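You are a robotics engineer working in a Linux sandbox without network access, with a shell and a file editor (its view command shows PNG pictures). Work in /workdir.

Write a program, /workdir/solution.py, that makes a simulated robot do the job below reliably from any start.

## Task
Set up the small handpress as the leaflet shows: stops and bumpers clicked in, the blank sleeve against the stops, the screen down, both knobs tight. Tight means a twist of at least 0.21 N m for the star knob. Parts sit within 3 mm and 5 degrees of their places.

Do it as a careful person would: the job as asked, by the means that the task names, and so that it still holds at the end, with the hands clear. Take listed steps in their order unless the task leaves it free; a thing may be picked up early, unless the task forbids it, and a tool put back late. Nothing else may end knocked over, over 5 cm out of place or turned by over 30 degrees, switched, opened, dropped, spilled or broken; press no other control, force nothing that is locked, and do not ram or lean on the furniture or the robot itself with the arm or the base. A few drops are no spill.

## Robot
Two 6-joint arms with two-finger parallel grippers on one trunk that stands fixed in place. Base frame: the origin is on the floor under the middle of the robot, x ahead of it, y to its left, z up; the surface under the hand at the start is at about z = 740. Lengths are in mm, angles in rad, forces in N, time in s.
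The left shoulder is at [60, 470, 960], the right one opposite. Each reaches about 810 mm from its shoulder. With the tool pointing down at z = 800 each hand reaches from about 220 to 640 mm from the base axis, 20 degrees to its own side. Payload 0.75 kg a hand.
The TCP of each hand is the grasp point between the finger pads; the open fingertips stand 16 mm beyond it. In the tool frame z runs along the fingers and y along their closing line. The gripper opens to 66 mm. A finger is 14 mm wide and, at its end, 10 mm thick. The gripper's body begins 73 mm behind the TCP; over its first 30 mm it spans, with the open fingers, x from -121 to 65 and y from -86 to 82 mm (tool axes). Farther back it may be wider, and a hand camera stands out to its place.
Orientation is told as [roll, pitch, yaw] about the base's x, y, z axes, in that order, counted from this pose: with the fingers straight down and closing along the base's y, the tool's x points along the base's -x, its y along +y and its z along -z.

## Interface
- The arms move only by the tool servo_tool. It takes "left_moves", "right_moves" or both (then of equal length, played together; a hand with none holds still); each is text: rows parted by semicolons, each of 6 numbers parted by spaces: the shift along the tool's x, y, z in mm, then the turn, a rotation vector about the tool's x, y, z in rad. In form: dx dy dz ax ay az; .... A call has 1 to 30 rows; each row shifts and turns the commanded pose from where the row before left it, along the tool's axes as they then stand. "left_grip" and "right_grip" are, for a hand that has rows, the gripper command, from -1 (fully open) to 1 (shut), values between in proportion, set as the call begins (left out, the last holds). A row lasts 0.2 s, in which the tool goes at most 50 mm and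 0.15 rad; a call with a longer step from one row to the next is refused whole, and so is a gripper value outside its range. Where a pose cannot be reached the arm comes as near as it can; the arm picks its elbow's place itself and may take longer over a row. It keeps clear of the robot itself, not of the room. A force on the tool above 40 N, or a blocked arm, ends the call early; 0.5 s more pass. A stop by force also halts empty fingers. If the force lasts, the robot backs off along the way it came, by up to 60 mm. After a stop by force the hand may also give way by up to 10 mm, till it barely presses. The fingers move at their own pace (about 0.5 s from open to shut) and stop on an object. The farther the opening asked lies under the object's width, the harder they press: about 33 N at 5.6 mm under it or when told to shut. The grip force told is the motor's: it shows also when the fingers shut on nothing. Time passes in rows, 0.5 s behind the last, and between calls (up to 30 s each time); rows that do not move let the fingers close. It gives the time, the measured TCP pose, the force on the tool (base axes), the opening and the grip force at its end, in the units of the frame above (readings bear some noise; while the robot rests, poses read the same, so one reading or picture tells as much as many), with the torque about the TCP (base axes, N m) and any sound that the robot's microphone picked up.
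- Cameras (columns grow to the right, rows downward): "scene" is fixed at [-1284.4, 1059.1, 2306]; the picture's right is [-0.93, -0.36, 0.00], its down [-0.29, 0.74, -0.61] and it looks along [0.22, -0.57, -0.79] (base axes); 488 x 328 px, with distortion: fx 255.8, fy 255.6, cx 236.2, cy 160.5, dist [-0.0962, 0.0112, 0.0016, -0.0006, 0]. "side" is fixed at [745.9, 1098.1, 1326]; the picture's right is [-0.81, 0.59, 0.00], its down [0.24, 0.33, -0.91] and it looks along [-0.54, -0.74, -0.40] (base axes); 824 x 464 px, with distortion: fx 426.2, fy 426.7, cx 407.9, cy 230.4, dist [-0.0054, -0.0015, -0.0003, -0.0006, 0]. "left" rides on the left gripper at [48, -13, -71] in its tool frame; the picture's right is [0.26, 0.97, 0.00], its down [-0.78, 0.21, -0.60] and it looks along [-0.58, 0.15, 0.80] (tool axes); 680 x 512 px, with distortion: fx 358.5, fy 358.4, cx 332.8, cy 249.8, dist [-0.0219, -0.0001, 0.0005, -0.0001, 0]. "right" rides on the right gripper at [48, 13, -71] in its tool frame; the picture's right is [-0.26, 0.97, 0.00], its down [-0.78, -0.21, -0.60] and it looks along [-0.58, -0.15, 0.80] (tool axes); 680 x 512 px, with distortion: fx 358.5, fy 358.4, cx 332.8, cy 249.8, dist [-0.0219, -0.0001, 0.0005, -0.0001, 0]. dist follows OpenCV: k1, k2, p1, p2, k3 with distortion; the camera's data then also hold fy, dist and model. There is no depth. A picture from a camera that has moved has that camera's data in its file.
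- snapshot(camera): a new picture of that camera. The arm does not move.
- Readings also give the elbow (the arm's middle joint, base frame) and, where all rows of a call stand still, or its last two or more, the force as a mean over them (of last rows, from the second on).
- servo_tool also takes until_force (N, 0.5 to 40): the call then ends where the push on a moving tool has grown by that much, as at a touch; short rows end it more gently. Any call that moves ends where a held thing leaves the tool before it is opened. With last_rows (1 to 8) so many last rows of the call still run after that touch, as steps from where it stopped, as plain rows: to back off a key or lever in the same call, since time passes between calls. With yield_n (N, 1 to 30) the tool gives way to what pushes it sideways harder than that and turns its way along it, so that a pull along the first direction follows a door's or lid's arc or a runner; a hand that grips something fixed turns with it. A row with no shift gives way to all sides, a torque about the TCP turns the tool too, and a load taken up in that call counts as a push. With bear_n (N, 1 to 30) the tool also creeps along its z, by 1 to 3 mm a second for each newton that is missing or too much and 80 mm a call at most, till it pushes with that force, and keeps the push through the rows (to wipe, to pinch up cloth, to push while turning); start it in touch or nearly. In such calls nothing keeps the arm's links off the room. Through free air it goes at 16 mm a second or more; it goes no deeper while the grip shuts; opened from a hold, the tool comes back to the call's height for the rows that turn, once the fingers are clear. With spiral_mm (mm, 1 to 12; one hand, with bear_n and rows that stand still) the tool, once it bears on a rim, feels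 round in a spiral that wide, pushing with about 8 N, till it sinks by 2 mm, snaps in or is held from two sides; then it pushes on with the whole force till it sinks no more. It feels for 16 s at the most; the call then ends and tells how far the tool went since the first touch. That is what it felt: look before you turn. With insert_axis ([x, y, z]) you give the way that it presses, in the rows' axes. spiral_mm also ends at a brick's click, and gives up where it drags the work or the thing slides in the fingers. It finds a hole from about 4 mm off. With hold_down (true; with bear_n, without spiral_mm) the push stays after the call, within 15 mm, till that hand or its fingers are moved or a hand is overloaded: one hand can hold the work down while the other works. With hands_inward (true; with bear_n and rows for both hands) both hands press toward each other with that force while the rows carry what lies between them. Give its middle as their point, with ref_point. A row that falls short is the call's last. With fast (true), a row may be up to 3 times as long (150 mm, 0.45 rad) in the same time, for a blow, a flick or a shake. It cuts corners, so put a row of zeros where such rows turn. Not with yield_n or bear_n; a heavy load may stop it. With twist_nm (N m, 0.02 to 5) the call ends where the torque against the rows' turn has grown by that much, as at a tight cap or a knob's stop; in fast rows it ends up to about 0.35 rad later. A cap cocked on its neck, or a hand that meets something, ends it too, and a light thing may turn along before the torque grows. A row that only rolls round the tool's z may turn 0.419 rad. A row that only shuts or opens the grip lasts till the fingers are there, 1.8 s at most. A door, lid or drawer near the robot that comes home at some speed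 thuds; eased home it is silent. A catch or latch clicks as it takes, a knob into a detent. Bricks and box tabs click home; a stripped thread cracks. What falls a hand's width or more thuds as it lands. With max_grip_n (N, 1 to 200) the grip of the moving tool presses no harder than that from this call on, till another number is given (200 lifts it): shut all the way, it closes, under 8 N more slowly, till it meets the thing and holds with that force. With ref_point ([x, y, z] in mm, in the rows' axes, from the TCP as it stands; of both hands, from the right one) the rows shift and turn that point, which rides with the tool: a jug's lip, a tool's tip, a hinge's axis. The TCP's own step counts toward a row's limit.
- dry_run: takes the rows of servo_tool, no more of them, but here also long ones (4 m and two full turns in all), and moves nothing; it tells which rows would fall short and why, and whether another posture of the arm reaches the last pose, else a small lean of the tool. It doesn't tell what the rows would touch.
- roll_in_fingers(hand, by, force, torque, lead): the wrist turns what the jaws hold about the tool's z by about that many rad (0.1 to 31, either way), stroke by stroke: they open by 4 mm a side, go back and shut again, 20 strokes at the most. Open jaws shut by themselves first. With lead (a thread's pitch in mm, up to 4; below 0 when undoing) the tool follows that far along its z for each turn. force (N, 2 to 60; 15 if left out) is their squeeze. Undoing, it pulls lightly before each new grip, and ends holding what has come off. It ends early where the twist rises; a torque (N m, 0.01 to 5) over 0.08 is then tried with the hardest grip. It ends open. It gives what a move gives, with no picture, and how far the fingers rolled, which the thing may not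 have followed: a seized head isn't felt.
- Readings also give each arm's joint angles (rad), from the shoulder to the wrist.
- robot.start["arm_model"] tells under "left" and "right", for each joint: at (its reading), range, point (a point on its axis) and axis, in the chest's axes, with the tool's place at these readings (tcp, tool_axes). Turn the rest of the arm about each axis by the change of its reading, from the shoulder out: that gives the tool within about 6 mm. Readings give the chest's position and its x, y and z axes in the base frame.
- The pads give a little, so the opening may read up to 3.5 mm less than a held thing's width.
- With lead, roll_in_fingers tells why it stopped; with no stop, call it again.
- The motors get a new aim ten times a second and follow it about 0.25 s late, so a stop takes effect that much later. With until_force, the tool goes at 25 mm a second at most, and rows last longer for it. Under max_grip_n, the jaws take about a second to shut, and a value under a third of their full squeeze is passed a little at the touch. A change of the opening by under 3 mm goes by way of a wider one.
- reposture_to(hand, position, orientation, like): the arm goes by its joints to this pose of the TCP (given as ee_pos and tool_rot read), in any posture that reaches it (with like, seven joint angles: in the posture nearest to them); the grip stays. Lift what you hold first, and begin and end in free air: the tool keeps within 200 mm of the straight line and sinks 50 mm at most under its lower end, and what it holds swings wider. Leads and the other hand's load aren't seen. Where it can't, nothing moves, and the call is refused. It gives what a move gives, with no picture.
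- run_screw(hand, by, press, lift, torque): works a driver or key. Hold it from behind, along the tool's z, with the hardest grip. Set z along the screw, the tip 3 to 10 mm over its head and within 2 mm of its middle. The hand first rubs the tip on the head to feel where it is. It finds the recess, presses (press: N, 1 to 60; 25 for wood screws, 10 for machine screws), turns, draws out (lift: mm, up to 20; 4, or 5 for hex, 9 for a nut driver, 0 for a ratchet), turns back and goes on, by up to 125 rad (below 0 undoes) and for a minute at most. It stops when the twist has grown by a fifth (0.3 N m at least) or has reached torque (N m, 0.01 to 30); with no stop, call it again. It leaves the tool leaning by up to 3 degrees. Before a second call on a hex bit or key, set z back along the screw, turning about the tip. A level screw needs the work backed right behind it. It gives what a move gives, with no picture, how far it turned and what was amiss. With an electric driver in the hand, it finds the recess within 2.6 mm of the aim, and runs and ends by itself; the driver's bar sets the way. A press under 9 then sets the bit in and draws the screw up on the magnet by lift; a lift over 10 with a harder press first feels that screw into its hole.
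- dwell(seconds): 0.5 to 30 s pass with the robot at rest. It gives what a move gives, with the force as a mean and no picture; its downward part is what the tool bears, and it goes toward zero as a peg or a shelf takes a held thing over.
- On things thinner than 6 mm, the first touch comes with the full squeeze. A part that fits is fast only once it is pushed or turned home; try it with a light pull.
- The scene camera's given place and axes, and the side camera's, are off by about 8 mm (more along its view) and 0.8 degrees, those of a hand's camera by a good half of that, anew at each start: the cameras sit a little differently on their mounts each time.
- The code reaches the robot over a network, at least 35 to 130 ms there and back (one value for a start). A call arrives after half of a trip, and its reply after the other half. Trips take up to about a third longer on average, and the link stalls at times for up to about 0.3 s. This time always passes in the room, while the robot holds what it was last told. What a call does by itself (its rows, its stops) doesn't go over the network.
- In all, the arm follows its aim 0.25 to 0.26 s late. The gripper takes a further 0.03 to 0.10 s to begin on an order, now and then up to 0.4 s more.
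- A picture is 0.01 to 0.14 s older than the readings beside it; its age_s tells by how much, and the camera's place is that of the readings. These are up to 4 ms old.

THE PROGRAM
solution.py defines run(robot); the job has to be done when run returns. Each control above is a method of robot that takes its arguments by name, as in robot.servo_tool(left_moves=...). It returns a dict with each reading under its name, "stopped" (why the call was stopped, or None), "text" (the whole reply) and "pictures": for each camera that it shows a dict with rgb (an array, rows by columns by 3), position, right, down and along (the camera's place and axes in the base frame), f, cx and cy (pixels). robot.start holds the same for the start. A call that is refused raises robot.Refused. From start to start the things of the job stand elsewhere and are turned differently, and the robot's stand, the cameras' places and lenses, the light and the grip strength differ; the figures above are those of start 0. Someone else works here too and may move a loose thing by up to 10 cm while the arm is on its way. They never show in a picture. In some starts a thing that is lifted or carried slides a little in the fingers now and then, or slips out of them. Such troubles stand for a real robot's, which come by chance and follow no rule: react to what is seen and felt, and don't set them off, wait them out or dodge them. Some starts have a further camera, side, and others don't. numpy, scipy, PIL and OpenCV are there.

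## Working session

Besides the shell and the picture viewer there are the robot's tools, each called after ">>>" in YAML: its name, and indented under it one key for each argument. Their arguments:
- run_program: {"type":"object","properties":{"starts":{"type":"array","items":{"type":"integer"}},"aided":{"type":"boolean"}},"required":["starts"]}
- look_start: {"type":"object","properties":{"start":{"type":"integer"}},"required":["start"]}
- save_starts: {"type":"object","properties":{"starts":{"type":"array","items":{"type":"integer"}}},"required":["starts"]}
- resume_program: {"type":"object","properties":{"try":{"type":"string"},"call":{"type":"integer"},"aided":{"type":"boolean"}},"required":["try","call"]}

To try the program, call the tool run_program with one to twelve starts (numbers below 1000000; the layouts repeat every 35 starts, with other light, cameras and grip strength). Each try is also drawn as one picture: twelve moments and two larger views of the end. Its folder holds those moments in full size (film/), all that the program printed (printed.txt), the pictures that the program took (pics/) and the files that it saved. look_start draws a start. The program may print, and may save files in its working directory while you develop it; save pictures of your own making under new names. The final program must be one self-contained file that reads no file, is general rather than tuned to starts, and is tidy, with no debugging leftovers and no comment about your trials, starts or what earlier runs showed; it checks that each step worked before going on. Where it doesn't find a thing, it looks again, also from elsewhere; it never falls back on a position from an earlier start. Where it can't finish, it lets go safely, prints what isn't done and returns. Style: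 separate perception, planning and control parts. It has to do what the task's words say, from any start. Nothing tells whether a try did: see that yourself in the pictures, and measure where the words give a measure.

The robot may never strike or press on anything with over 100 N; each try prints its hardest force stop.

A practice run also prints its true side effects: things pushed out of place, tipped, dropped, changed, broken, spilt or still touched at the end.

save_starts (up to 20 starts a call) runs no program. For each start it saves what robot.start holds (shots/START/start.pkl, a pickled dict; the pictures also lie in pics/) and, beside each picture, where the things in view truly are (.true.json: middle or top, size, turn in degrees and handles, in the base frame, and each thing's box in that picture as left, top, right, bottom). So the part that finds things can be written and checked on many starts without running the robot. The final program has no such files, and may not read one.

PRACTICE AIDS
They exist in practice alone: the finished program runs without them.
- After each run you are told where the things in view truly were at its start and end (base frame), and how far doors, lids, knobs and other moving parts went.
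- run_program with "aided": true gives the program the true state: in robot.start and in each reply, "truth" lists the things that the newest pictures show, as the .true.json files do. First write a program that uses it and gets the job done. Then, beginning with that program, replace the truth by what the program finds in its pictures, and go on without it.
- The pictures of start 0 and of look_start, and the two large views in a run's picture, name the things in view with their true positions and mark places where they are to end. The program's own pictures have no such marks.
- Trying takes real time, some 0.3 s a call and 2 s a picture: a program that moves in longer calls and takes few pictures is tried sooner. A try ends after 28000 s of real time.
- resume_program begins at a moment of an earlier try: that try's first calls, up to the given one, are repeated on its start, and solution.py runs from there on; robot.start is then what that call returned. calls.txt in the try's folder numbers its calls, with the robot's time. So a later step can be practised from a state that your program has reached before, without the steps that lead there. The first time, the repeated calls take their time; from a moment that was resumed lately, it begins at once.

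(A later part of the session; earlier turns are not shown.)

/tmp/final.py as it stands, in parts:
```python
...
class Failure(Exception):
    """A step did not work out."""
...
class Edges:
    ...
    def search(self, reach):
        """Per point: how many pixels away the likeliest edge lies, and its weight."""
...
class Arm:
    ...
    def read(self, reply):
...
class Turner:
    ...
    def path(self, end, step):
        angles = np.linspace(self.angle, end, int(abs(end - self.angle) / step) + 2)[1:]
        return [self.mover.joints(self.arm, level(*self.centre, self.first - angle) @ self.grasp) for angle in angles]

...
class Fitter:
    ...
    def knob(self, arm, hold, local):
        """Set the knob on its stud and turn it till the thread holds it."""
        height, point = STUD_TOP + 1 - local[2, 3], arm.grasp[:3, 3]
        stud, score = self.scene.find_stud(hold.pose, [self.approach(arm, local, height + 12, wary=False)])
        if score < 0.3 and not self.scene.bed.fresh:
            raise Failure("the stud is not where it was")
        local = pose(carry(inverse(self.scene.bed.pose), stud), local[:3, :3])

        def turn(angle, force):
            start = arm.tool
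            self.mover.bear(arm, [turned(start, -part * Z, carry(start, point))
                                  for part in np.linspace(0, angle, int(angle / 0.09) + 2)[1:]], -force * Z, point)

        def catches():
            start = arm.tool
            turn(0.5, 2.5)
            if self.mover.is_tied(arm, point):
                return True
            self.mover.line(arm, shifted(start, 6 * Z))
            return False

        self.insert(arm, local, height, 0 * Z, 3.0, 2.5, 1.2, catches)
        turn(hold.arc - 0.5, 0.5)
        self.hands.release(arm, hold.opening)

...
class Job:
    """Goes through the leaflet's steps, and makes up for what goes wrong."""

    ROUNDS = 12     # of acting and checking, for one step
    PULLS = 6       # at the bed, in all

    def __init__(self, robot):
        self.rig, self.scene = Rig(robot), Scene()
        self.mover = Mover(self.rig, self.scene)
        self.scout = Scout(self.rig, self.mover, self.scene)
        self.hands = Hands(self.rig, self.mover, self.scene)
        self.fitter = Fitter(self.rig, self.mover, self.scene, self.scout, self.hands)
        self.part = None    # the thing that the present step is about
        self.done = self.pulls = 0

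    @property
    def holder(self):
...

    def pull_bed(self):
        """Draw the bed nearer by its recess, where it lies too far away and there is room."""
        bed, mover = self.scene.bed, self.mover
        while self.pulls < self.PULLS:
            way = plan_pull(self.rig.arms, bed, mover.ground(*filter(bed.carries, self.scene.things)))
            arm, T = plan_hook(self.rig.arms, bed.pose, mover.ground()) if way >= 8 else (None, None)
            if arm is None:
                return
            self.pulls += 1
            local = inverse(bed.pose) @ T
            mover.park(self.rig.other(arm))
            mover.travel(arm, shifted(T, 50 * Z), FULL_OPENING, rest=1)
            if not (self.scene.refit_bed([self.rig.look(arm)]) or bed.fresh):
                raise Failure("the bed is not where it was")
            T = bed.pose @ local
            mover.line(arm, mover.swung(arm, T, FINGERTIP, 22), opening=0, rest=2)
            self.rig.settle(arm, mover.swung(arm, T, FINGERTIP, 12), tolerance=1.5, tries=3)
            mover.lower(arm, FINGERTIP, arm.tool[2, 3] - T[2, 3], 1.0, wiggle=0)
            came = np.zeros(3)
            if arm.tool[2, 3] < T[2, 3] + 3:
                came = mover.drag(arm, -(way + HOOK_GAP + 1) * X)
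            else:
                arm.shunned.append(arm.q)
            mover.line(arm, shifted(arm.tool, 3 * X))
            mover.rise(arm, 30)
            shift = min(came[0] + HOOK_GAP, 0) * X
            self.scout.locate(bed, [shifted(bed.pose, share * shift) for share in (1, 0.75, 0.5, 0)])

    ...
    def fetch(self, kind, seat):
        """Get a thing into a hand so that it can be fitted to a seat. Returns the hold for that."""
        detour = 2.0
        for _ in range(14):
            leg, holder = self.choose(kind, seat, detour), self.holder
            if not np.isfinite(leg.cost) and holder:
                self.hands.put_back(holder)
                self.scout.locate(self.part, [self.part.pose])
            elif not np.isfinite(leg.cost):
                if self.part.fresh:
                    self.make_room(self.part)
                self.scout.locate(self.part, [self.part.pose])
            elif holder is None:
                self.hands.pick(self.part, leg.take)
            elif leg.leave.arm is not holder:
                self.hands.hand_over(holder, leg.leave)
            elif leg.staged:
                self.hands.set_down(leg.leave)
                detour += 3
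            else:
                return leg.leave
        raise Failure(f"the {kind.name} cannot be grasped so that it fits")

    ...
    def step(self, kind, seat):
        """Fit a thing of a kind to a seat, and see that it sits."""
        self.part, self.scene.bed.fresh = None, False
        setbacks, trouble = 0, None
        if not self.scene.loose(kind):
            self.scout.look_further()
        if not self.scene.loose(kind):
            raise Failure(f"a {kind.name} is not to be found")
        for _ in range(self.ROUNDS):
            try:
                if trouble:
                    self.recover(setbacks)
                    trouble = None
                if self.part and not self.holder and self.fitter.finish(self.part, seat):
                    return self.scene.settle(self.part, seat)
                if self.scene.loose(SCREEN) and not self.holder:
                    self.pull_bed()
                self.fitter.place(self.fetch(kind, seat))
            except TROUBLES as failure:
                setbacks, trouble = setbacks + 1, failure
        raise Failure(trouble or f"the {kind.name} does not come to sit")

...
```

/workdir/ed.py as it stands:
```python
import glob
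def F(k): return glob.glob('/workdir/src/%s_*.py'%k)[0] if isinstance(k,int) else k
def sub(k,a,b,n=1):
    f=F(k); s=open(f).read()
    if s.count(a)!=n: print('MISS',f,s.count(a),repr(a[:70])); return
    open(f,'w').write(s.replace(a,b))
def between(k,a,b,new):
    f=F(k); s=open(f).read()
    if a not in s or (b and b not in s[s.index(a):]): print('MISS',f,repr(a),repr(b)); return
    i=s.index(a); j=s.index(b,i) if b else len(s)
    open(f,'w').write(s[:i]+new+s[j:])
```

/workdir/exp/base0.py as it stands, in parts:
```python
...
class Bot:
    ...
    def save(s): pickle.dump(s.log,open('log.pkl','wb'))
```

View /workdir/v/a.png

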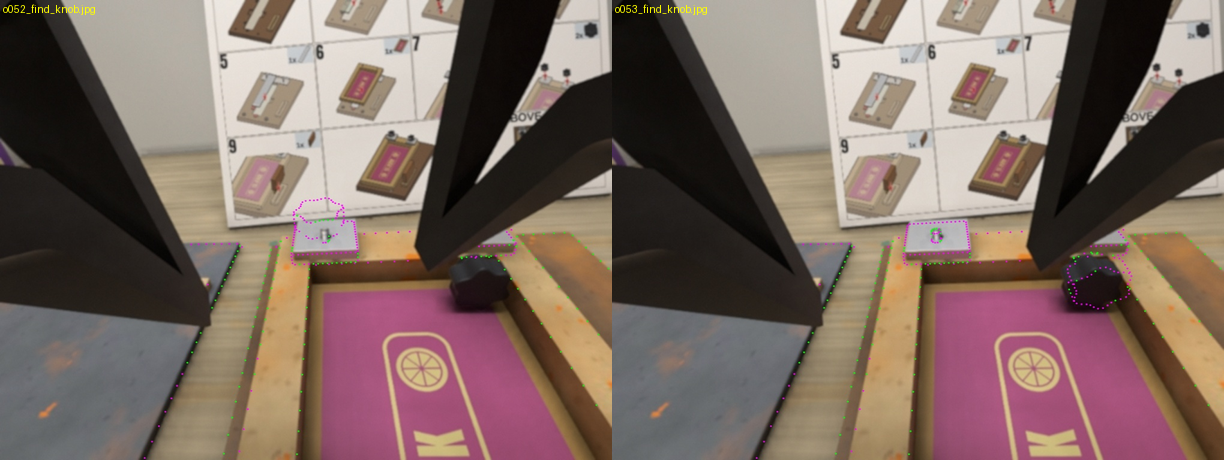

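```bash
cd /workdir; python3 - <<'E'
import glob,os,re
for b in ('053','055','056','059'):
    ds=glob.glob('runs/%s_start*'%b); out=[]; steps=[]
    t0=min(os.path.getmtime(f) for d in ds for f in glob.glob(d+'/pics/*.png')+glob.glob(d+'/st/*.pkl'))
    for d in ds:
        L=open(d+'/log.txt').read(); ts=[float(m) for m in re.findall(r'CHECKPOINT s\d+ \d+ ([\d.]+)',L)]
        e=re.search(r'END (\d+) t ([\d.]+)',L)
        if not e: continue
        if e[1]=='13': ts.append(float(e[2]))
        steps+=[round(y-x) for x,y in zip(ts,ts[1:])]
        out.append((round((os.path.getmtime(d+'/log.txt')-t0)/60),round(float(e[2])),e[1]))
    print(b,len(ds),sorted(out),'steps',sorted(steps)[-7:])
E
```

```text
053 9 [(29964748, 1234, '5'), (29964760, 1530, '13'), (29964760, 1552, '13'), (29964761, 1572, '13'), (29964763, 1623, '13'), (29964763, 1666, '13'), (29964776, 2017, '13'), (29964785, 2364, '13'), (29964791, 2621, '12')] steps [340, 363, 367, 367, 375, 387, 463]
055 8 [(29964983, 1490, '13'), (29964983, 1524, '13'), (29964989, 1804, '13'), (29964990, 2003, '9'), (29965000, 2041, '13'), (29965000, 2176, '9'), (29965003, 2287, '13'), (29965010, 2278, '13')] steps [377, 378, 418, 440, 488, 628, 950]
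056 12 [(29965074, 1141, '6'), (29965091, 1548, '13'), (29965091, 1640, '13'), (29965092, 1595, '13'), (29965092, 1620, '13'), (29965093, 1598, '13'), (29965094, 1725, '13'), (29965096, 1686, '13'), (29965097, 1692, '13'), (29965100, 1888, '13'), (29965109, 2253, '13'), (29965115, 2346, '13')] steps [393, 396, 402, 408, 412, 432, 451]
059 12 [(29965247, 1569, '13'), (29965247, 1586, '13'), (29965248, 1642, '13'), (29965249, 1597, '13'), (29965250, 1594, '13'), (29965251, 1642, '13'), (29965254, 1845, '13'), (29965257, 1898, '13'), (29965258, 1929, '13'), (29965258, 1998, '13'), (29965273, 2620, '13'), (29965390, 6992, '10')] steps [383, 402, 407, 420, 434, 644, 767]
```

```bash
cd /workdir; rm -rf src_059; cp -r src src_059; python3 - <<'E'
from ed import *
sub(56,'''        if score < 0.3 and not self.scene.bed.fresh:
            raise Failure("the stud''','''        if score < 0.45 and not self.scene.bed.fresh:
            raise Failure("the stud''')
sub(60,'''    ROUNDS = 12     # of acting and checking, for one step
    PULLS = 6       # at the bed, in all
''','''    ROUNDS = 12         # of acting and checking, for one step
    PATIENCE = 1100     # seconds, for one step
    PULLS = 6           # at the bed, in all
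''')
sub(60,'''        self.done = self.pulls = 0
''','''        self.done = self.pulls = 0
        self.begun = 0.0    # the time at which the present step began
''')
sub(60,'''    def pull_bed(self):
''','''    def attempts(self, count):
        """Count up to so many attempts, as long as the present step has time left."""
        return itertools.takewhile(lambda _: self.rig.reply["t"] < self.begun + self.PATIENCE, range(count))

    def pull_bed(self):
''')
sub(60,"        for _ in range(14):\n            leg, holder","        for _ in self.attempts(14):\n            leg, holder")
sub(60,"        for _ in range(self.ROUNDS):\n",'        self.begun = self.rig.reply["t"]\n        for _ in self.attempts(self.ROUNDS):\n')
E
python3 final.py; python3 - <<'E'
import runpy,types
g=runpy.run_path('/workdir/solution.py'); J=object.__new__(g['Job']); J.rig=types.SimpleNamespace(reply={'t':5.0}); J.begun=0.0
print(list(J.attempts(3))); J.rig.reply={'t':1200.0}; print(list(J.attempts(3)))
E
sed -n 1,34p solution.py; grep -n -i -E "log\(|print\(|open\(|pickle|truth|start [0-9]|TODO|trial" solution.py; sed -n '/    def step(self/,/    def clear_hands/p' solution.py
```

```text
unused in is_red {'light', 'yellow'}
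unused in is_green {'light', 'yellow'}
unused in hold {'g', 'a'}
used once: []
undefined: set()
3197 lines
[0, 1, 2]
[]
"""Set up the sleeve handpress in the order of its leaflet.

Parts of this file: geometry and kinematics, models of the things, perception,
planning, control, and the steps of the job. Lengths are in mm, angles in rad,
and poses are 4 x 4 matrices in the base frame unless a name says otherwise.
"""
import contextlib
import copy
import functools
import itertools

import cv2
import numpy as np
from scipy import sparse
from scipy.sparse.linalg import spsolve
from scipy.spatial import ConvexHull, cKDTree
from scipy.spatial.transform import Rotation

cv2.setNumThreads(1)

HANDS = ("left", "right")
DEG = np.pi / 180
X, Y, Z = np.eye(3)


class Failure(Exception):
    """A step did not work out."""


TROUBLES = (Failure, ValueError, cv2.error)     # the last two come of pictures that show too little


# ----------------------------------------------------------------------------
# Geometry
749:        bright = np.log(grey.astype(np.float32) + 15)
902:    r, g, b = np.moveaxis(np.log(rgb.astype(np.float32) + 10), -1, 0)
971:        return np.exp(np.log(np.maximum(sides.real[used] / counts[used], 0) + 0.03).mean(0))
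3180:            print(f"The tray is not back in its place: {failure}.")
3190:            print(f"Stopped: {failure}. Not fitted:", ", ".join(kind.name for kind, _ in LEAFLET[self.done:]))
3192:            print("The press is set up.")
    def step(self, kind, seat):
        """Fit a thing of a kind to a seat, and see that it sits."""
        self.part, self.scene.bed.fresh = None, False
        setbacks, trouble = 0, None
        if not self.scene.loose(kind):
            self.scout.look_further()
        if not self.scene.loose(kind):
            raise Failure(f"a {kind.name} is not to be found")
        self.begun = self.rig.reply["t"]
        for _ in self.attempts(self.ROUNDS):
            try:
                if trouble:
                    self.recover(setbacks)
                    trouble = None
                if self.part and not self.holder and self.fitter.finish(self.part, seat):
                    return self.scene.settle(self.part, seat)
                if self.scene.loose(SCREEN) and not self.holder:
                    self.pull_bed()
                self.fitter.place(self.fetch(kind, seat))
            except TROUBLES as failure:
                setbacks, trouble = setbacks + 1, failure
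        raise Failure(trouble or f"the {kind.name} does not come to sit")

    def clear_hands(self):
```

```bash
cd /workdir && wc -l solution.py && python3 -c "import ast;ast.parse(open('solution.py').read());print('ok')" && grep -n "open(" solution.py | head; grep -n "print(" solution.py | head -20
```

```text
3197 solution.py
ok
3180:            print(f"The tray is not back in its place: {failure}.")
3190:            print(f"Stopped: {failure}. Not fitted:", ", ".join(kind.name for kind, _ in LEAFLET[self.done:]))
3192:            print("The press is set up.")
```

>>> run_program:
  starts: [75,76,78,79]

```text
start 75: the program ran to its end; ended at 1917 s after 1020 calls; force stops 0; side effects: none; picture: runs/060_start75/film.png
truly, at the start (base frame, mm): press bed middle [472.0, 0.0, 761.0], turned -90.0 degrees; glass platen middle [441.0, 213.0, 762.0], turned -95.0 degrees; blank sleeve middle [462.0, -407.0, 759.0], turned 0.0 degrees; sleeve screen middle [497.0, 380.0, 768.0], turned -114.0 degrees; clamp jaw middle [415.0, -262.0, 752.0], turned -148.0 degrees; clamp jaw middle [488.0, -476.0, 744.0], turned -91.0 degrees; small squeegee middle [587.0, -295.0, 787.0], turned -90.0 degrees; register stop middle [324.0, -161.0, 746.0], turned 156.0 degrees; register stop middle [408.0, -161.0, 746.0], turned -16.0 degrees; register stop middle [432.0, -205.0, 760.0], turned -90.0 degrees; screen bumper middle [476.0, -154.0, 747.0], turned -50.0 degrees; screen bumper middle [532.0, -205.0, 761.0], turned -90.0 degrees; star knob middle [355.0, -230.0, 759.0], turned 75.0 degrees; star knob middle [358.0, -349.0, 759.0], turned 57.0 degrees; fittings board middle [462.0, -310.0, 754.0], turned -90.0 degrees; screen board middle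 [450.0, 309.0, 749.0], turned -95.0 degrees
truly, at the end (base frame, mm): press bed middle [434.0, 3.0, 761.0], turned -88.0 degrees; blank sleeve middle [423.0, 29.0, 771.0], turned -178.0 degrees; sleeve screen middle [429.0, 29.0, 786.0], turned -89.0 degrees; clamp jaw middle [575.0, 80.0, 796.0], turned -89.0 degrees; clamp jaw middle [577.0, -16.0, 796.0], turned -89.0 degrees; small squeegee middle [377.0, -88.0, 800.0], turned -179.0 degrees; star knob middle [574.0, -16.0, 816.0], turned -9.0 degrees; star knob middle [571.0, 80.0, 816.0], turned 22.0 degrees; screen board middle [450.0, 309.0, 749.0], turned -95.0 degrees; green t-shirt middle [498.0, 638.0, 766.0]; fittings board middle [462.0, -310.0, 754.0], turned -90.0 degrees
truly, parts that move: screen hinge turns from 0 (shut) to 65 (open) degrees: -0 at the start, -0 to -0 on the way, 0 at the end
The press is set up.

start 76: the program ran to its end; ended at 1894 s after 1054 calls; force stops 0; side effects: none; picture: runs/060_start76/film.png
truly, at the start (base frame, mm): press bed middle [472.0, 0.0, 761.0], turned -90.0 degrees; glass platen middle [467.0, 222.0, 762.0], turned -83.0 degrees; blank sleeve middle [462.0, -407.0, 759.0], turned 0.0 degrees; sleeve screen middle [450.0, 360.0, 768.0], turned -83.0 degrees; clamp jaw middle [384.0, -465.0, 744.0], turned 180.0 degrees; clamp jaw middle [283.0, -290.0, 750.0], turned 148.0 degrees; small squeegee middle [587.0, -295.0, 787.0], turned -90.0 degrees; register stop middle [344.0, -149.0, 746.0], turned -98.0 degrees; register stop middle [433.0, -172.0, 746.0], turned 30.0 degrees; screen bumper middle [482.0, -205.0, 761.0], turned -90.0 degrees; screen bumper middle [547.0, -152.0, 747.0], turned 51.0 degrees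; star knob middle [377.0, -265.0, 759.0], turned -90.0 degrees; star knob middle [368.0, -319.0, 759.0], turned 127.0 degrees; screen hinge middle [614.0, 25.0, 775.0], turned to -0.0 degrees (shut 0.0, open 65.0); fittings board middle [462.0, -310.0, 754.0], turned -90.0 degrees; screen board middle [455.0, 318.0, 749.0], turned -83.0 degrees
truly, at the end (base frame, mm): press bed middle [426.0, 6.0, 761.0], turned -89.0 degrees; glass platen middle [415.0, 31.0, 765.0], turned -88.0 degrees; blank sleeve middle [415.0, 31.0, 771.0], turned -179.0 degrees; sleeve screen middle [420.0, 31.0, 786.0], turned -88.0 degrees; clamp jaw middle [566.0, 83.0, 796.0], turned -89.0 degrees; clamp jaw middle [569.0, -13.0, 796.0], turned -88.0 degrees; small squeegee middle [369.0, -85.0, 800.0], turned -179.0 degrees; star knob middle [563.0, 82.0, 816.0], turned -108.0 degrees; star knob middle [565.0, -14.0, 816.0], turned -85.0 degrees; screen board middle [455.0, 318.0, 749.0], turned -83.0 degrees; green t-shirt middle [498.0, 638.0, 766.0]; fittings board middle [463.0, -310.0, 754.0], turned -90.0 degrees
truly, parts that move: screen hinge turns from 0 (shut) to 65 (open) degrees: -0 at the start, -0 to -0 on the way, 0 at the end
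The press is set up.

start 78: the program ran to its end; ended at 1725 s after 968 calls; force stops 0; side effects: none; picture: runs/060_start78/film.png
truly, at the start (base frame, mm): press bed middle [522.0, -50.0, 761.0], turned -90.0 degrees; glass platen middle [535.0, 185.0, 762.0], turned -94.0 degrees; blank sleeve middle [514.0, -463.0, 759.0], turned 1.0 degrees; sleeve screen middle [545.0, 323.0, 768.0], turned -94.0 degrees; clamp jaw middle [330.0, -403.0, 748.0], turned 105.0 degrees; clamp jaw middle [480.0, -541.0, 744.0], turned 163.0 degrees; small squeegee middle [636.0, -348.0, 787.0], turned -89.0 degrees; register stop middle [389.0, -202.0, 746.0], turned 105.0 degrees; register stop middle [515.0, -217.0, 746.0], turned 79.0 degrees; screen bumper middle [539.0, -279.0, 755.0], turned -125.0 degrees; star knob middle [402.0, -338.0, 759.0], turned -161.0 degrees; star knob middle [483.0, -401.0, 759.0], turned 18.0 degrees; fittings board middle [512.0, -366.0, 754.0], turned -89.0 degrees; screen hinge middle [664.0, -25.0, 775.0], turned to -0.0 degrees (shut 0.0, open 65.0); screen board middle [542.0, 281.0, 749.0], turned -94.0 degrees
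truly, at the end (base frame, mm): press bed middle [481.0, -46.0, 761.0], turned -89.0 degrees; glass platen middle [470.0, -21.0, 765.0], turned -89.0 degrees; blank sleeve middle [470.0, -21.0, 771.0], turned 1.0 degrees; sleeve screen middle [475.0, -21.0, 786.0], turned -89.0 degrees; clamp jaw middle [623.0, -66.0, 796.0], turned -91.0 degrees; clamp jaw middle [621.0, 31.0, 796.0], turned -87.0 degrees; small squeegee middle [422.0, -137.0, 800.0], turned -178.0 degrees; star knob middle [620.0, -66.0, 816.0], turned -125.0 degrees; star knob middle [618.0, 30.0, 816.0], turned 94.0 degrees; fittings board middle [514.0, -366.0, 754.0], turned -89.0 degrees; green t-shirt middle [548.0, 587.0, 766.0]; screen board middle [542.0, 281.0, 749.0], turned -94.0 degrees
truly, parts that move: screen hinge turns from 0 (shut) to 65 (open) degrees: -0 at the start, -0 to -0 on the way, 0 at the end
The press is set up.

start 79: the program ran to its end; ended at 2368 s after 1429 calls; force stops 0; side effects: none; picture: runs/060_start79/film.png
truly, at the start (base frame, mm): press bed middle [522.0, 0.0, 761.0], turned -90.0 degrees; glass platen middle [494.0, 210.0, 762.0], turned -90.0 degrees; blank sleeve middle [501.0, -413.0, 759.0], turned 0.0 degrees; sleeve screen middle [525.0, 390.0, 768.0], turned 83.0 degrees; clamp jaw middle [634.0, -191.0, 752.0], turned 119.0 degrees; clamp jaw middle [471.0, -496.0, 744.0], turned 59.0 degrees; small squeegee middle [625.0, -300.0, 787.0], turned -90.0 degrees; register stop middle [377.0, -192.0, 754.0], turned 5.0 degrees; register stop middle [432.0, -154.0, 746.0], turned -156.0 degrees; register stop middle [501.0, -159.0, 746.0], turned -153.0 degrees; screen bumper middle [520.0, -211.0, 761.0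], turned -90.0 degrees; screen bumper middle [557.0, -161.0, 747.0], turned 40.0 degrees; star knob middle [394.0, -262.0, 759.0], turned 52.0 degrees; star knob middle [443.0, -325.0, 759.0], turned -45.0 degrees; fittings board middle [500.0, -316.0, 754.0], turned -90.0 degrees
truly, at the end (base frame, mm): press bed middle [475.0, -2.0, 761.0], turned -91.0 degrees; glass platen middle [464.0, 23.0, 765.0], turned -91.0 degrees; blank sleeve middle [464.0, 24.0, 771.0], turned 179.0 degrees; sleeve screen middle [470.0, 24.0, 786.0], turned -91.0 degrees; clamp jaw middle [617.0, -25.0, 796.0], turned -91.0 degrees; clamp jaw middle [617.0, 71.0, 796.0], turned -89.0 degrees; small squeegee middle [415.0, -90.0, 800.0], turned 180.0 degrees; star knob middle [613.0, -26.0, 816.0], turned 132.0 degrees; star knob middle [614.0, 70.0, 816.0], turned 35.0 degrees; screen board middle [493.0, 307.0, 749.0], turned -90.0 degrees; fittings board middle [500.0, -316.0, 754.0], turned -90.0 degrees; green t-shirt middle [548.0, 637.0, 766.0]
truly, parts that move: screen hinge turns from 0 (shut) to 65 (open) degrees: -0 at the start, -0 to 0.9 on the way, 0 at the end
The press is set up.
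```

```bash
cd /workdir && for s in 75 76 78 79; do echo == $s; cat runs/060_start$s/printed.txt; ls runs/060_start$s | head; grep -ciE "thud|slip|slid|left the" runs/060_start$s/calls.txt; done; head -5 runs/060_start79/calls.txt | cut -c1-300
```

```text
== 75
The press is set up.
calls.txt
film
film.png
pics
printed.txt
solution.py
0
== 76
The press is set up.
calls.txt
film
film.png
pics
printed.txt
solution.py
0
== 78
The press is set up.
calls.txt
film
film.png
pics
printed.txt
solution.py
0
== 79
The press is set up.
calls.txt
film
film.png
pics
printed.txt
solution.py
0
1 0.8 s reposture_to
2 1.6 s reposture_to
3 3.4 s servo_tool
4 3.5 s snapshot
5 3.6 s snapshot
```

View /workdir/runs/060_start79/film.png

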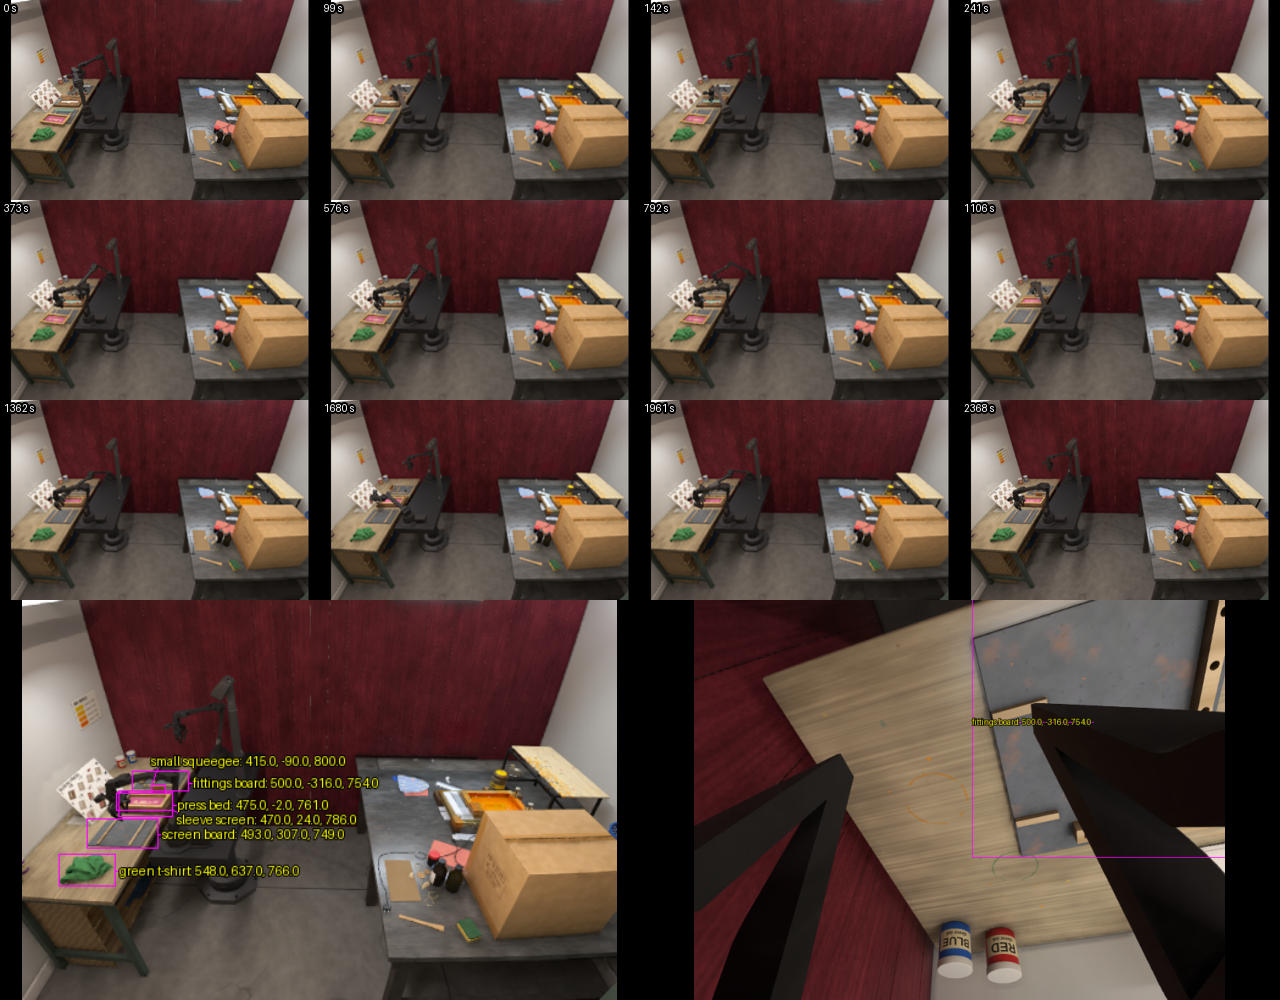

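View /workdir/runs/060_start75/film.png

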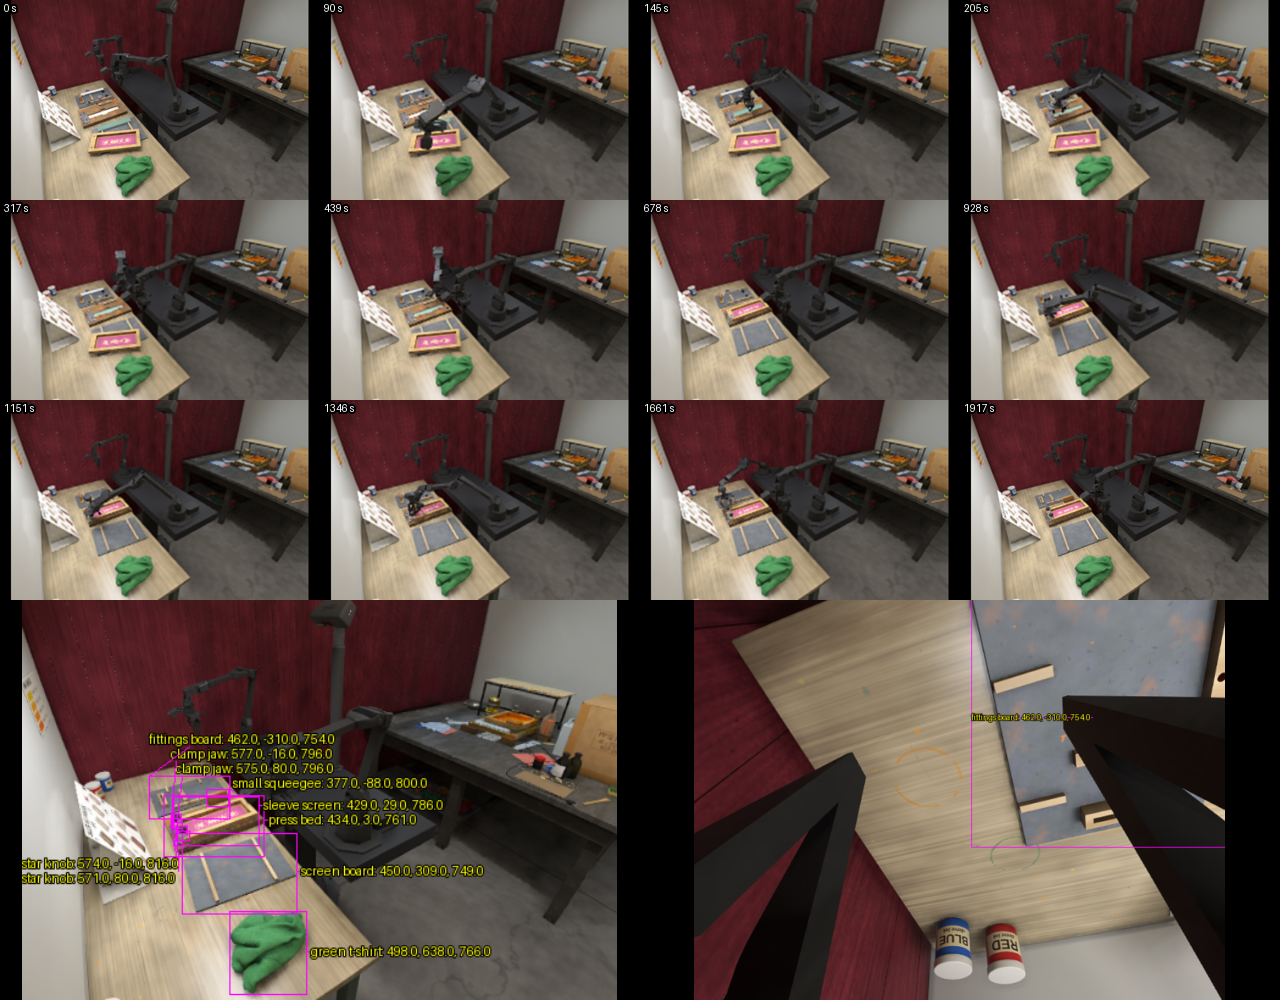

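```bash
cd /workdir && cat > /tmp/rel.py <<'E'
import numpy as np
D={75:dict(bed=(434,3,-88),b0=(472,0),sleeve=(423,29,-178),screen=(429,29,-89),j1=(575,80,-89),j2=(577,-16,-89),k1=(571,80,0),k2=(574,-16,0),sq=(377,-88,-179)),
76:dict(bed=(426,6,-89),b0=(472,0),sleeve=(415,31,-179),screen=(420,31,-88),j1=(566,83,-89),j2=(569,-13,-88),k1=(563,82,0),k2=(565,-14,0),sq=(369,-85,-179)),
78:dict(bed=(481,-46,-89),b0=(522,-50),sleeve=(470,-21,1),screen=(475,-21,-89),j1=(621,31,-87),j2=(623,-66,-91),k1=(618,30,0),k2=(620,-66,0),sq=(422,-137,-178)),
79:dict(bed=(475,-2,-91),b0=(522,0),sleeve=(464,24,179),screen=(470,24,-91),j1=(617,71,-89),j2=(617,-25,-91),k1=(614,70,0),k2=(613,-26,0),sq=(415,-90,180))}
for s,d in D.items():
    x,y,a=d['bed'];t=np.radians(a+90);R=np.array([[np.cos(t),np.sin(t)],[-np.sin(t),np.cos(t)]])
    print(s,'bed moved %.0f'%np.hypot(x-d['b0'][0],y-d['b0'][1]),{k:(tuple(np.round(R@(np.array(v[:2])-[x,y]),1).tolist()),(v[2]-a+45)%90-45) for k,v in d.items() if k not in('bed','b0')})
E
python3 /tmp/rel.py; for s in 75 76 78 79; do ls runs/060_start$s/pics | grep png | tail -4 | tr '\n' ' '; echo; awk '{print $4}' runs/060_start$s/calls.txt | sort | uniq -c | tr '\n' ' '; echo; cmp solution.py runs/060_start$s/solution.py; done; grep -n -i "squeegee" src/*.py | head -40
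```

```text
75 bed moved 38 {'sleeve': ((-10.1, 26.4), 0), 'screen': ((-4.1, 26.2), -1), 'j1': ((143.6, 72.0), -1), 'j2': ((142.2, -24.0), -1), 'k1': ((139.6, 72.2), -2), 'k2': ((139.3, -23.9), -2), 'sq': ((-60.1, -89.0), -1)}
76 bed moved 46 {'sleeve': ((-10.6, 25.2), 0), 'screen': ((-5.6, 25.1), 1), 'j1': ((141.3, 74.5), 0), 'j2': ((142.6, -21.5), 1), 'k1': ((138.3, 73.6), -1), 'k2': ((138.6, -22.4), -1), 'sq': ((-58.6, -90.0), 0)}
78 bed moved 41 {'sleeve': ((-10.6, 25.2), 0), 'screen': ((-5.6, 25.1), 0), 'j1': ((141.3, 74.5), 2), 'j2': ((141.6, -22.5), -2), 'k1': ((138.3, 73.6), -1), 'k2': ((138.6, -22.4), -1), 'sq': ((-60.6, -90.0), 1)}
79 bed moved 47 {'sleeve': ((-11.5, 25.8), 0), 'screen': ((-5.5, 25.9), 0), 'j1': ((140.7, 75.5), 2), 'j2': ((142.4, -20.5), 0), 'k1': ((137.7, 74.4), 1), 'k2': ((138.4, -21.6), 1), 'sq': ((-58.5, -89.0), 1)}
880_right.png 882_right.png 884_right.png 886_right.png 
     30 reposture_to     854 servo_tool     136 snapshot 
920_right.png 922_right.png 924_right.png 926_right.png 
     21 reposture_to     835 servo_tool     198 snapshot 
984_right.png 986_right.png 991_left.png 993_left.png 
     18 reposture_to     812 servo_tool     138 snapshot 
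982_left.png 984_left.png 986_left.png 988_left.png 
     30 reposture_to    1178 servo_tool     221 snapshot 
src/22_parts.py:78:def squeegee_shape():
src/22_parts.py:137:SQUEEGEE = Kind("squeegee", squeegee_shape(), fold=2, sure=0.38)
src/22_parts.py:146:STOCK = [(SCREEN, 1, [18]), (PLATEN, 1, [18]), (SLEEVE, 1, [18]), (TRAY, 1, [0]), (SQUEEGEE, 1, [11]), (BOARD, 1, [0]),
src/22_parts.py:149:HINTS = [(SQUEEGEE, TRAY, level(127, 14, 3, np.pi / 2)), *[(BOARD, PLATEN, level(0, y, -10)) for y in (97, -97)]]
src/22_parts.py:159:           (SQUEEGEE, level(*SLOT, -6))]
src/35_scene.py:115:                        [other for other in known if other.kind is SQUEEGEE])
src/53_scout.py:66:                self.scene.take_stock(Relief(views, *WORKSPACE, self.scene.all(SQUEEGEE)), anywhere=True)
src/56_fitting.py:79:              SCREEN: (4, 13, 5, 2), JAW: (5, 2.5, 4.5, 7), KNOB: (6, 10, 12, 1), SQUEEGEE: (5, 2.8, 4.8, 4.8)}
src/56_fitting.py:89:                JAW: self.jaw, KNOB: self.knob, SQUEEGEE: self.squeegee}
src/56_fitting.py:310:    def squeegee(self, arm, hold, local):
src/56_fitting.py:316:        log("   squeegee left", left)
src/56_fitting.py:318:            raise Failure("the squeegee does not go down the slot")
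src/60_job.py:154:        if self.holder and setbacks % 2 == 0 and self.part.kind is not SQUEEGEE:
```

```bash
cd /workdir && sed -n 3085,3197p solution.py
```

```text
        aside = plan_move_aside(arms, thing, scene.bed.pose, self.mover.ground(thing))
        if aside.take:
            self.hands.pick(thing, aside.take)
            return self.hands.set_down(aside.leave)
        for tray in scene.all(TRAY):
            if gap(thing.pose, tray.pose) < 290 and not scene.bed.carries(thing):
                self.check_tray(tray, thing)
                if (shift := plan_tray_shift(arms, thing, tray, scene.things, scene.table)) is not None:
                    return self.slide_tray(tray, shift)
        self.hands.push(thing)

    def choose(self, kind, seat, detour):
        """The first leg of the way to a seat, for the part at hand or else for the easiest thing of a kind."""
        things = [self.part] if self.part else self.scene.loose(kind)
        legs = [plan_leg(self.rig.arms, thing, self.scene.bed.pose, seat, self.mover.ground(thing), detour)
                for thing in things]
        self.part, leg = min(zip(things, legs), key=lambda pair: pair[1].cost)
        return leg

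    def fetch(self, kind, seat):
        """Get a thing into a hand so that it can be fitted to a seat. Returns the hold for that."""
        detour = 2.0
        for _ in self.attempts(14):
            leg, holder = self.choose(kind, seat, detour), self.holder
            if not np.isfinite(leg.cost) and holder:
                self.hands.put_back(holder)
                self.scout.locate(self.part, [self.part.pose])
            elif not np.isfinite(leg.cost):
                if self.part.fresh:
                    self.make_room(self.part)
                self.scout.locate(self.part, [self.part.pose])
            elif holder is None:
                self.hands.pick(self.part, leg.take)
            elif leg.leave.arm is not holder:
                self.hands.hand_over(holder, leg.leave)
            elif leg.staged:
                self.hands.set_down(leg.leave)
                detour += 3
            else:
                return leg.leave
        raise Failure(f"the {kind.name} cannot be grasped so that it fits")

    def recover(self, setbacks):
        """Get the hands clear and find out how things stand. After every second setback, begin anew with the part."""
        for arm in sorted(self.rig.arms, key=lambda arm: bool(arm.held)):
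            self.hands.clear(arm)
        self.scout.locate(self.scene.bed, [self.scene.bed.pose])
        if self.holder and setbacks % 2 == 0 and self.part.kind is not SQUEEGEE:
            self.hands.put_back(self.holder)
        if self.part and not self.holder:
            self.scout.locate(self.part, [self.part.pose])
            for tray in self.scene.all(TRAY):
                if tray.carries(self.part) and setbacks % 2 == 0:
                    self.check_tray(tray, self.part)

    def step(self, kind, seat):
        """Fit a thing of a kind to a seat, and see that it sits."""
        self.part, self.scene.bed.fresh = None, False
        setbacks, trouble = 0, None
        if not self.scene.loose(kind):
            self.scout.look_further()
        if not self.scene.loose(kind):
            raise Failure(f"a {kind.name} is not to be found")
        self.begun = self.rig.reply["t"]
        for _ in self.attempts(self.ROUNDS):
            try:
                if trouble:
                    self.recover(setbacks)
                    trouble = None
                if self.part and not self.holder and self.fitter.finish(self.part, seat):
                    return self.scene.settle(self.part, seat)
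                if self.scene.loose(SCREEN) and not self.holder:
                    self.pull_bed()
                self.fitter.place(self.fetch(kind, seat))
            except TROUBLES as failure:
                setbacks, trouble = setbacks + 1, failure
        raise Failure(trouble or f"the {kind.name} does not come to sit")

    def clear_hands(self):
        """Put down what a hand still holds, and take both hands clear."""
        for arm in self.rig.arms:
            with contextlib.suppress(*TROUBLES):
                if arm.held:
                    self.hands.clear(arm)
                if arm.held:
                    self.hands.put_back(arm)
            with contextlib.suppress(*TROUBLES):
                self.hands.clear(arm)

    def stand_down(self):
        self.clear_hands()
        try:
            for tray in self.scene.all(TRAY):
                self.return_tray(tray)
        except TROUBLES as failure:
            print(f"The tray is not back in its place: {failure}.")
        self.clear_hands()

    def run(self):
        try:
            self.scout.explore()
            for kind, seat in LEAFLET[self.done:]:
                self.step(kind, seat)
                self.done += 1
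        except TROUBLES as failure:
            print(f"Stopped: {failure}. Not fitted:", ", ".join(kind.name for kind, _ in LEAFLET[self.done:]))
        else:
            print("The press is set up.")
        self.stand_down()


def run(robot):
    Job(robot).run()
```

```bash
cd /workdir && cat > /tmp/sheet.py <<'E'
import glob,os
from PIL import Image,ImageDraw
def sheet(fs,out,cols,w,h):
    rows=(len(fs)+cols-1)//cols
    im=Image.new('RGB',(cols*w,rows*h));d=ImageDraw.Draw(im)
    for i,f in enumerate(fs):
        im.paste(Image.open(f).convert('RGB').resize((w,h)),(i%cols*w,i//cols*h))
        d.text((i%cols*w+2,i//cols*h+2),f.split('start')[1][:2]+' '+os.path.basename(f)[:-4],fill=(255,255,0))
    im.save(out)
def pics(s): return sorted(glob.glob(f'runs/060_start{s}/pics/*.png'),key=lambda f:int(os.path.basename(f).split('_')[0]))
sheet([f for s in (75,76,78,79) for f in pics(s)[-3:]],'/tmp/last.png',3,480,361)
p=pics(79);print(len(p))
sheet(p[:110],'/tmp/s79a.png',11,180,135);sheet(p[110:],'/tmp/s79b.png',11,180,135)
E
python3 /tmp/sheet.py
```

```text
225
```

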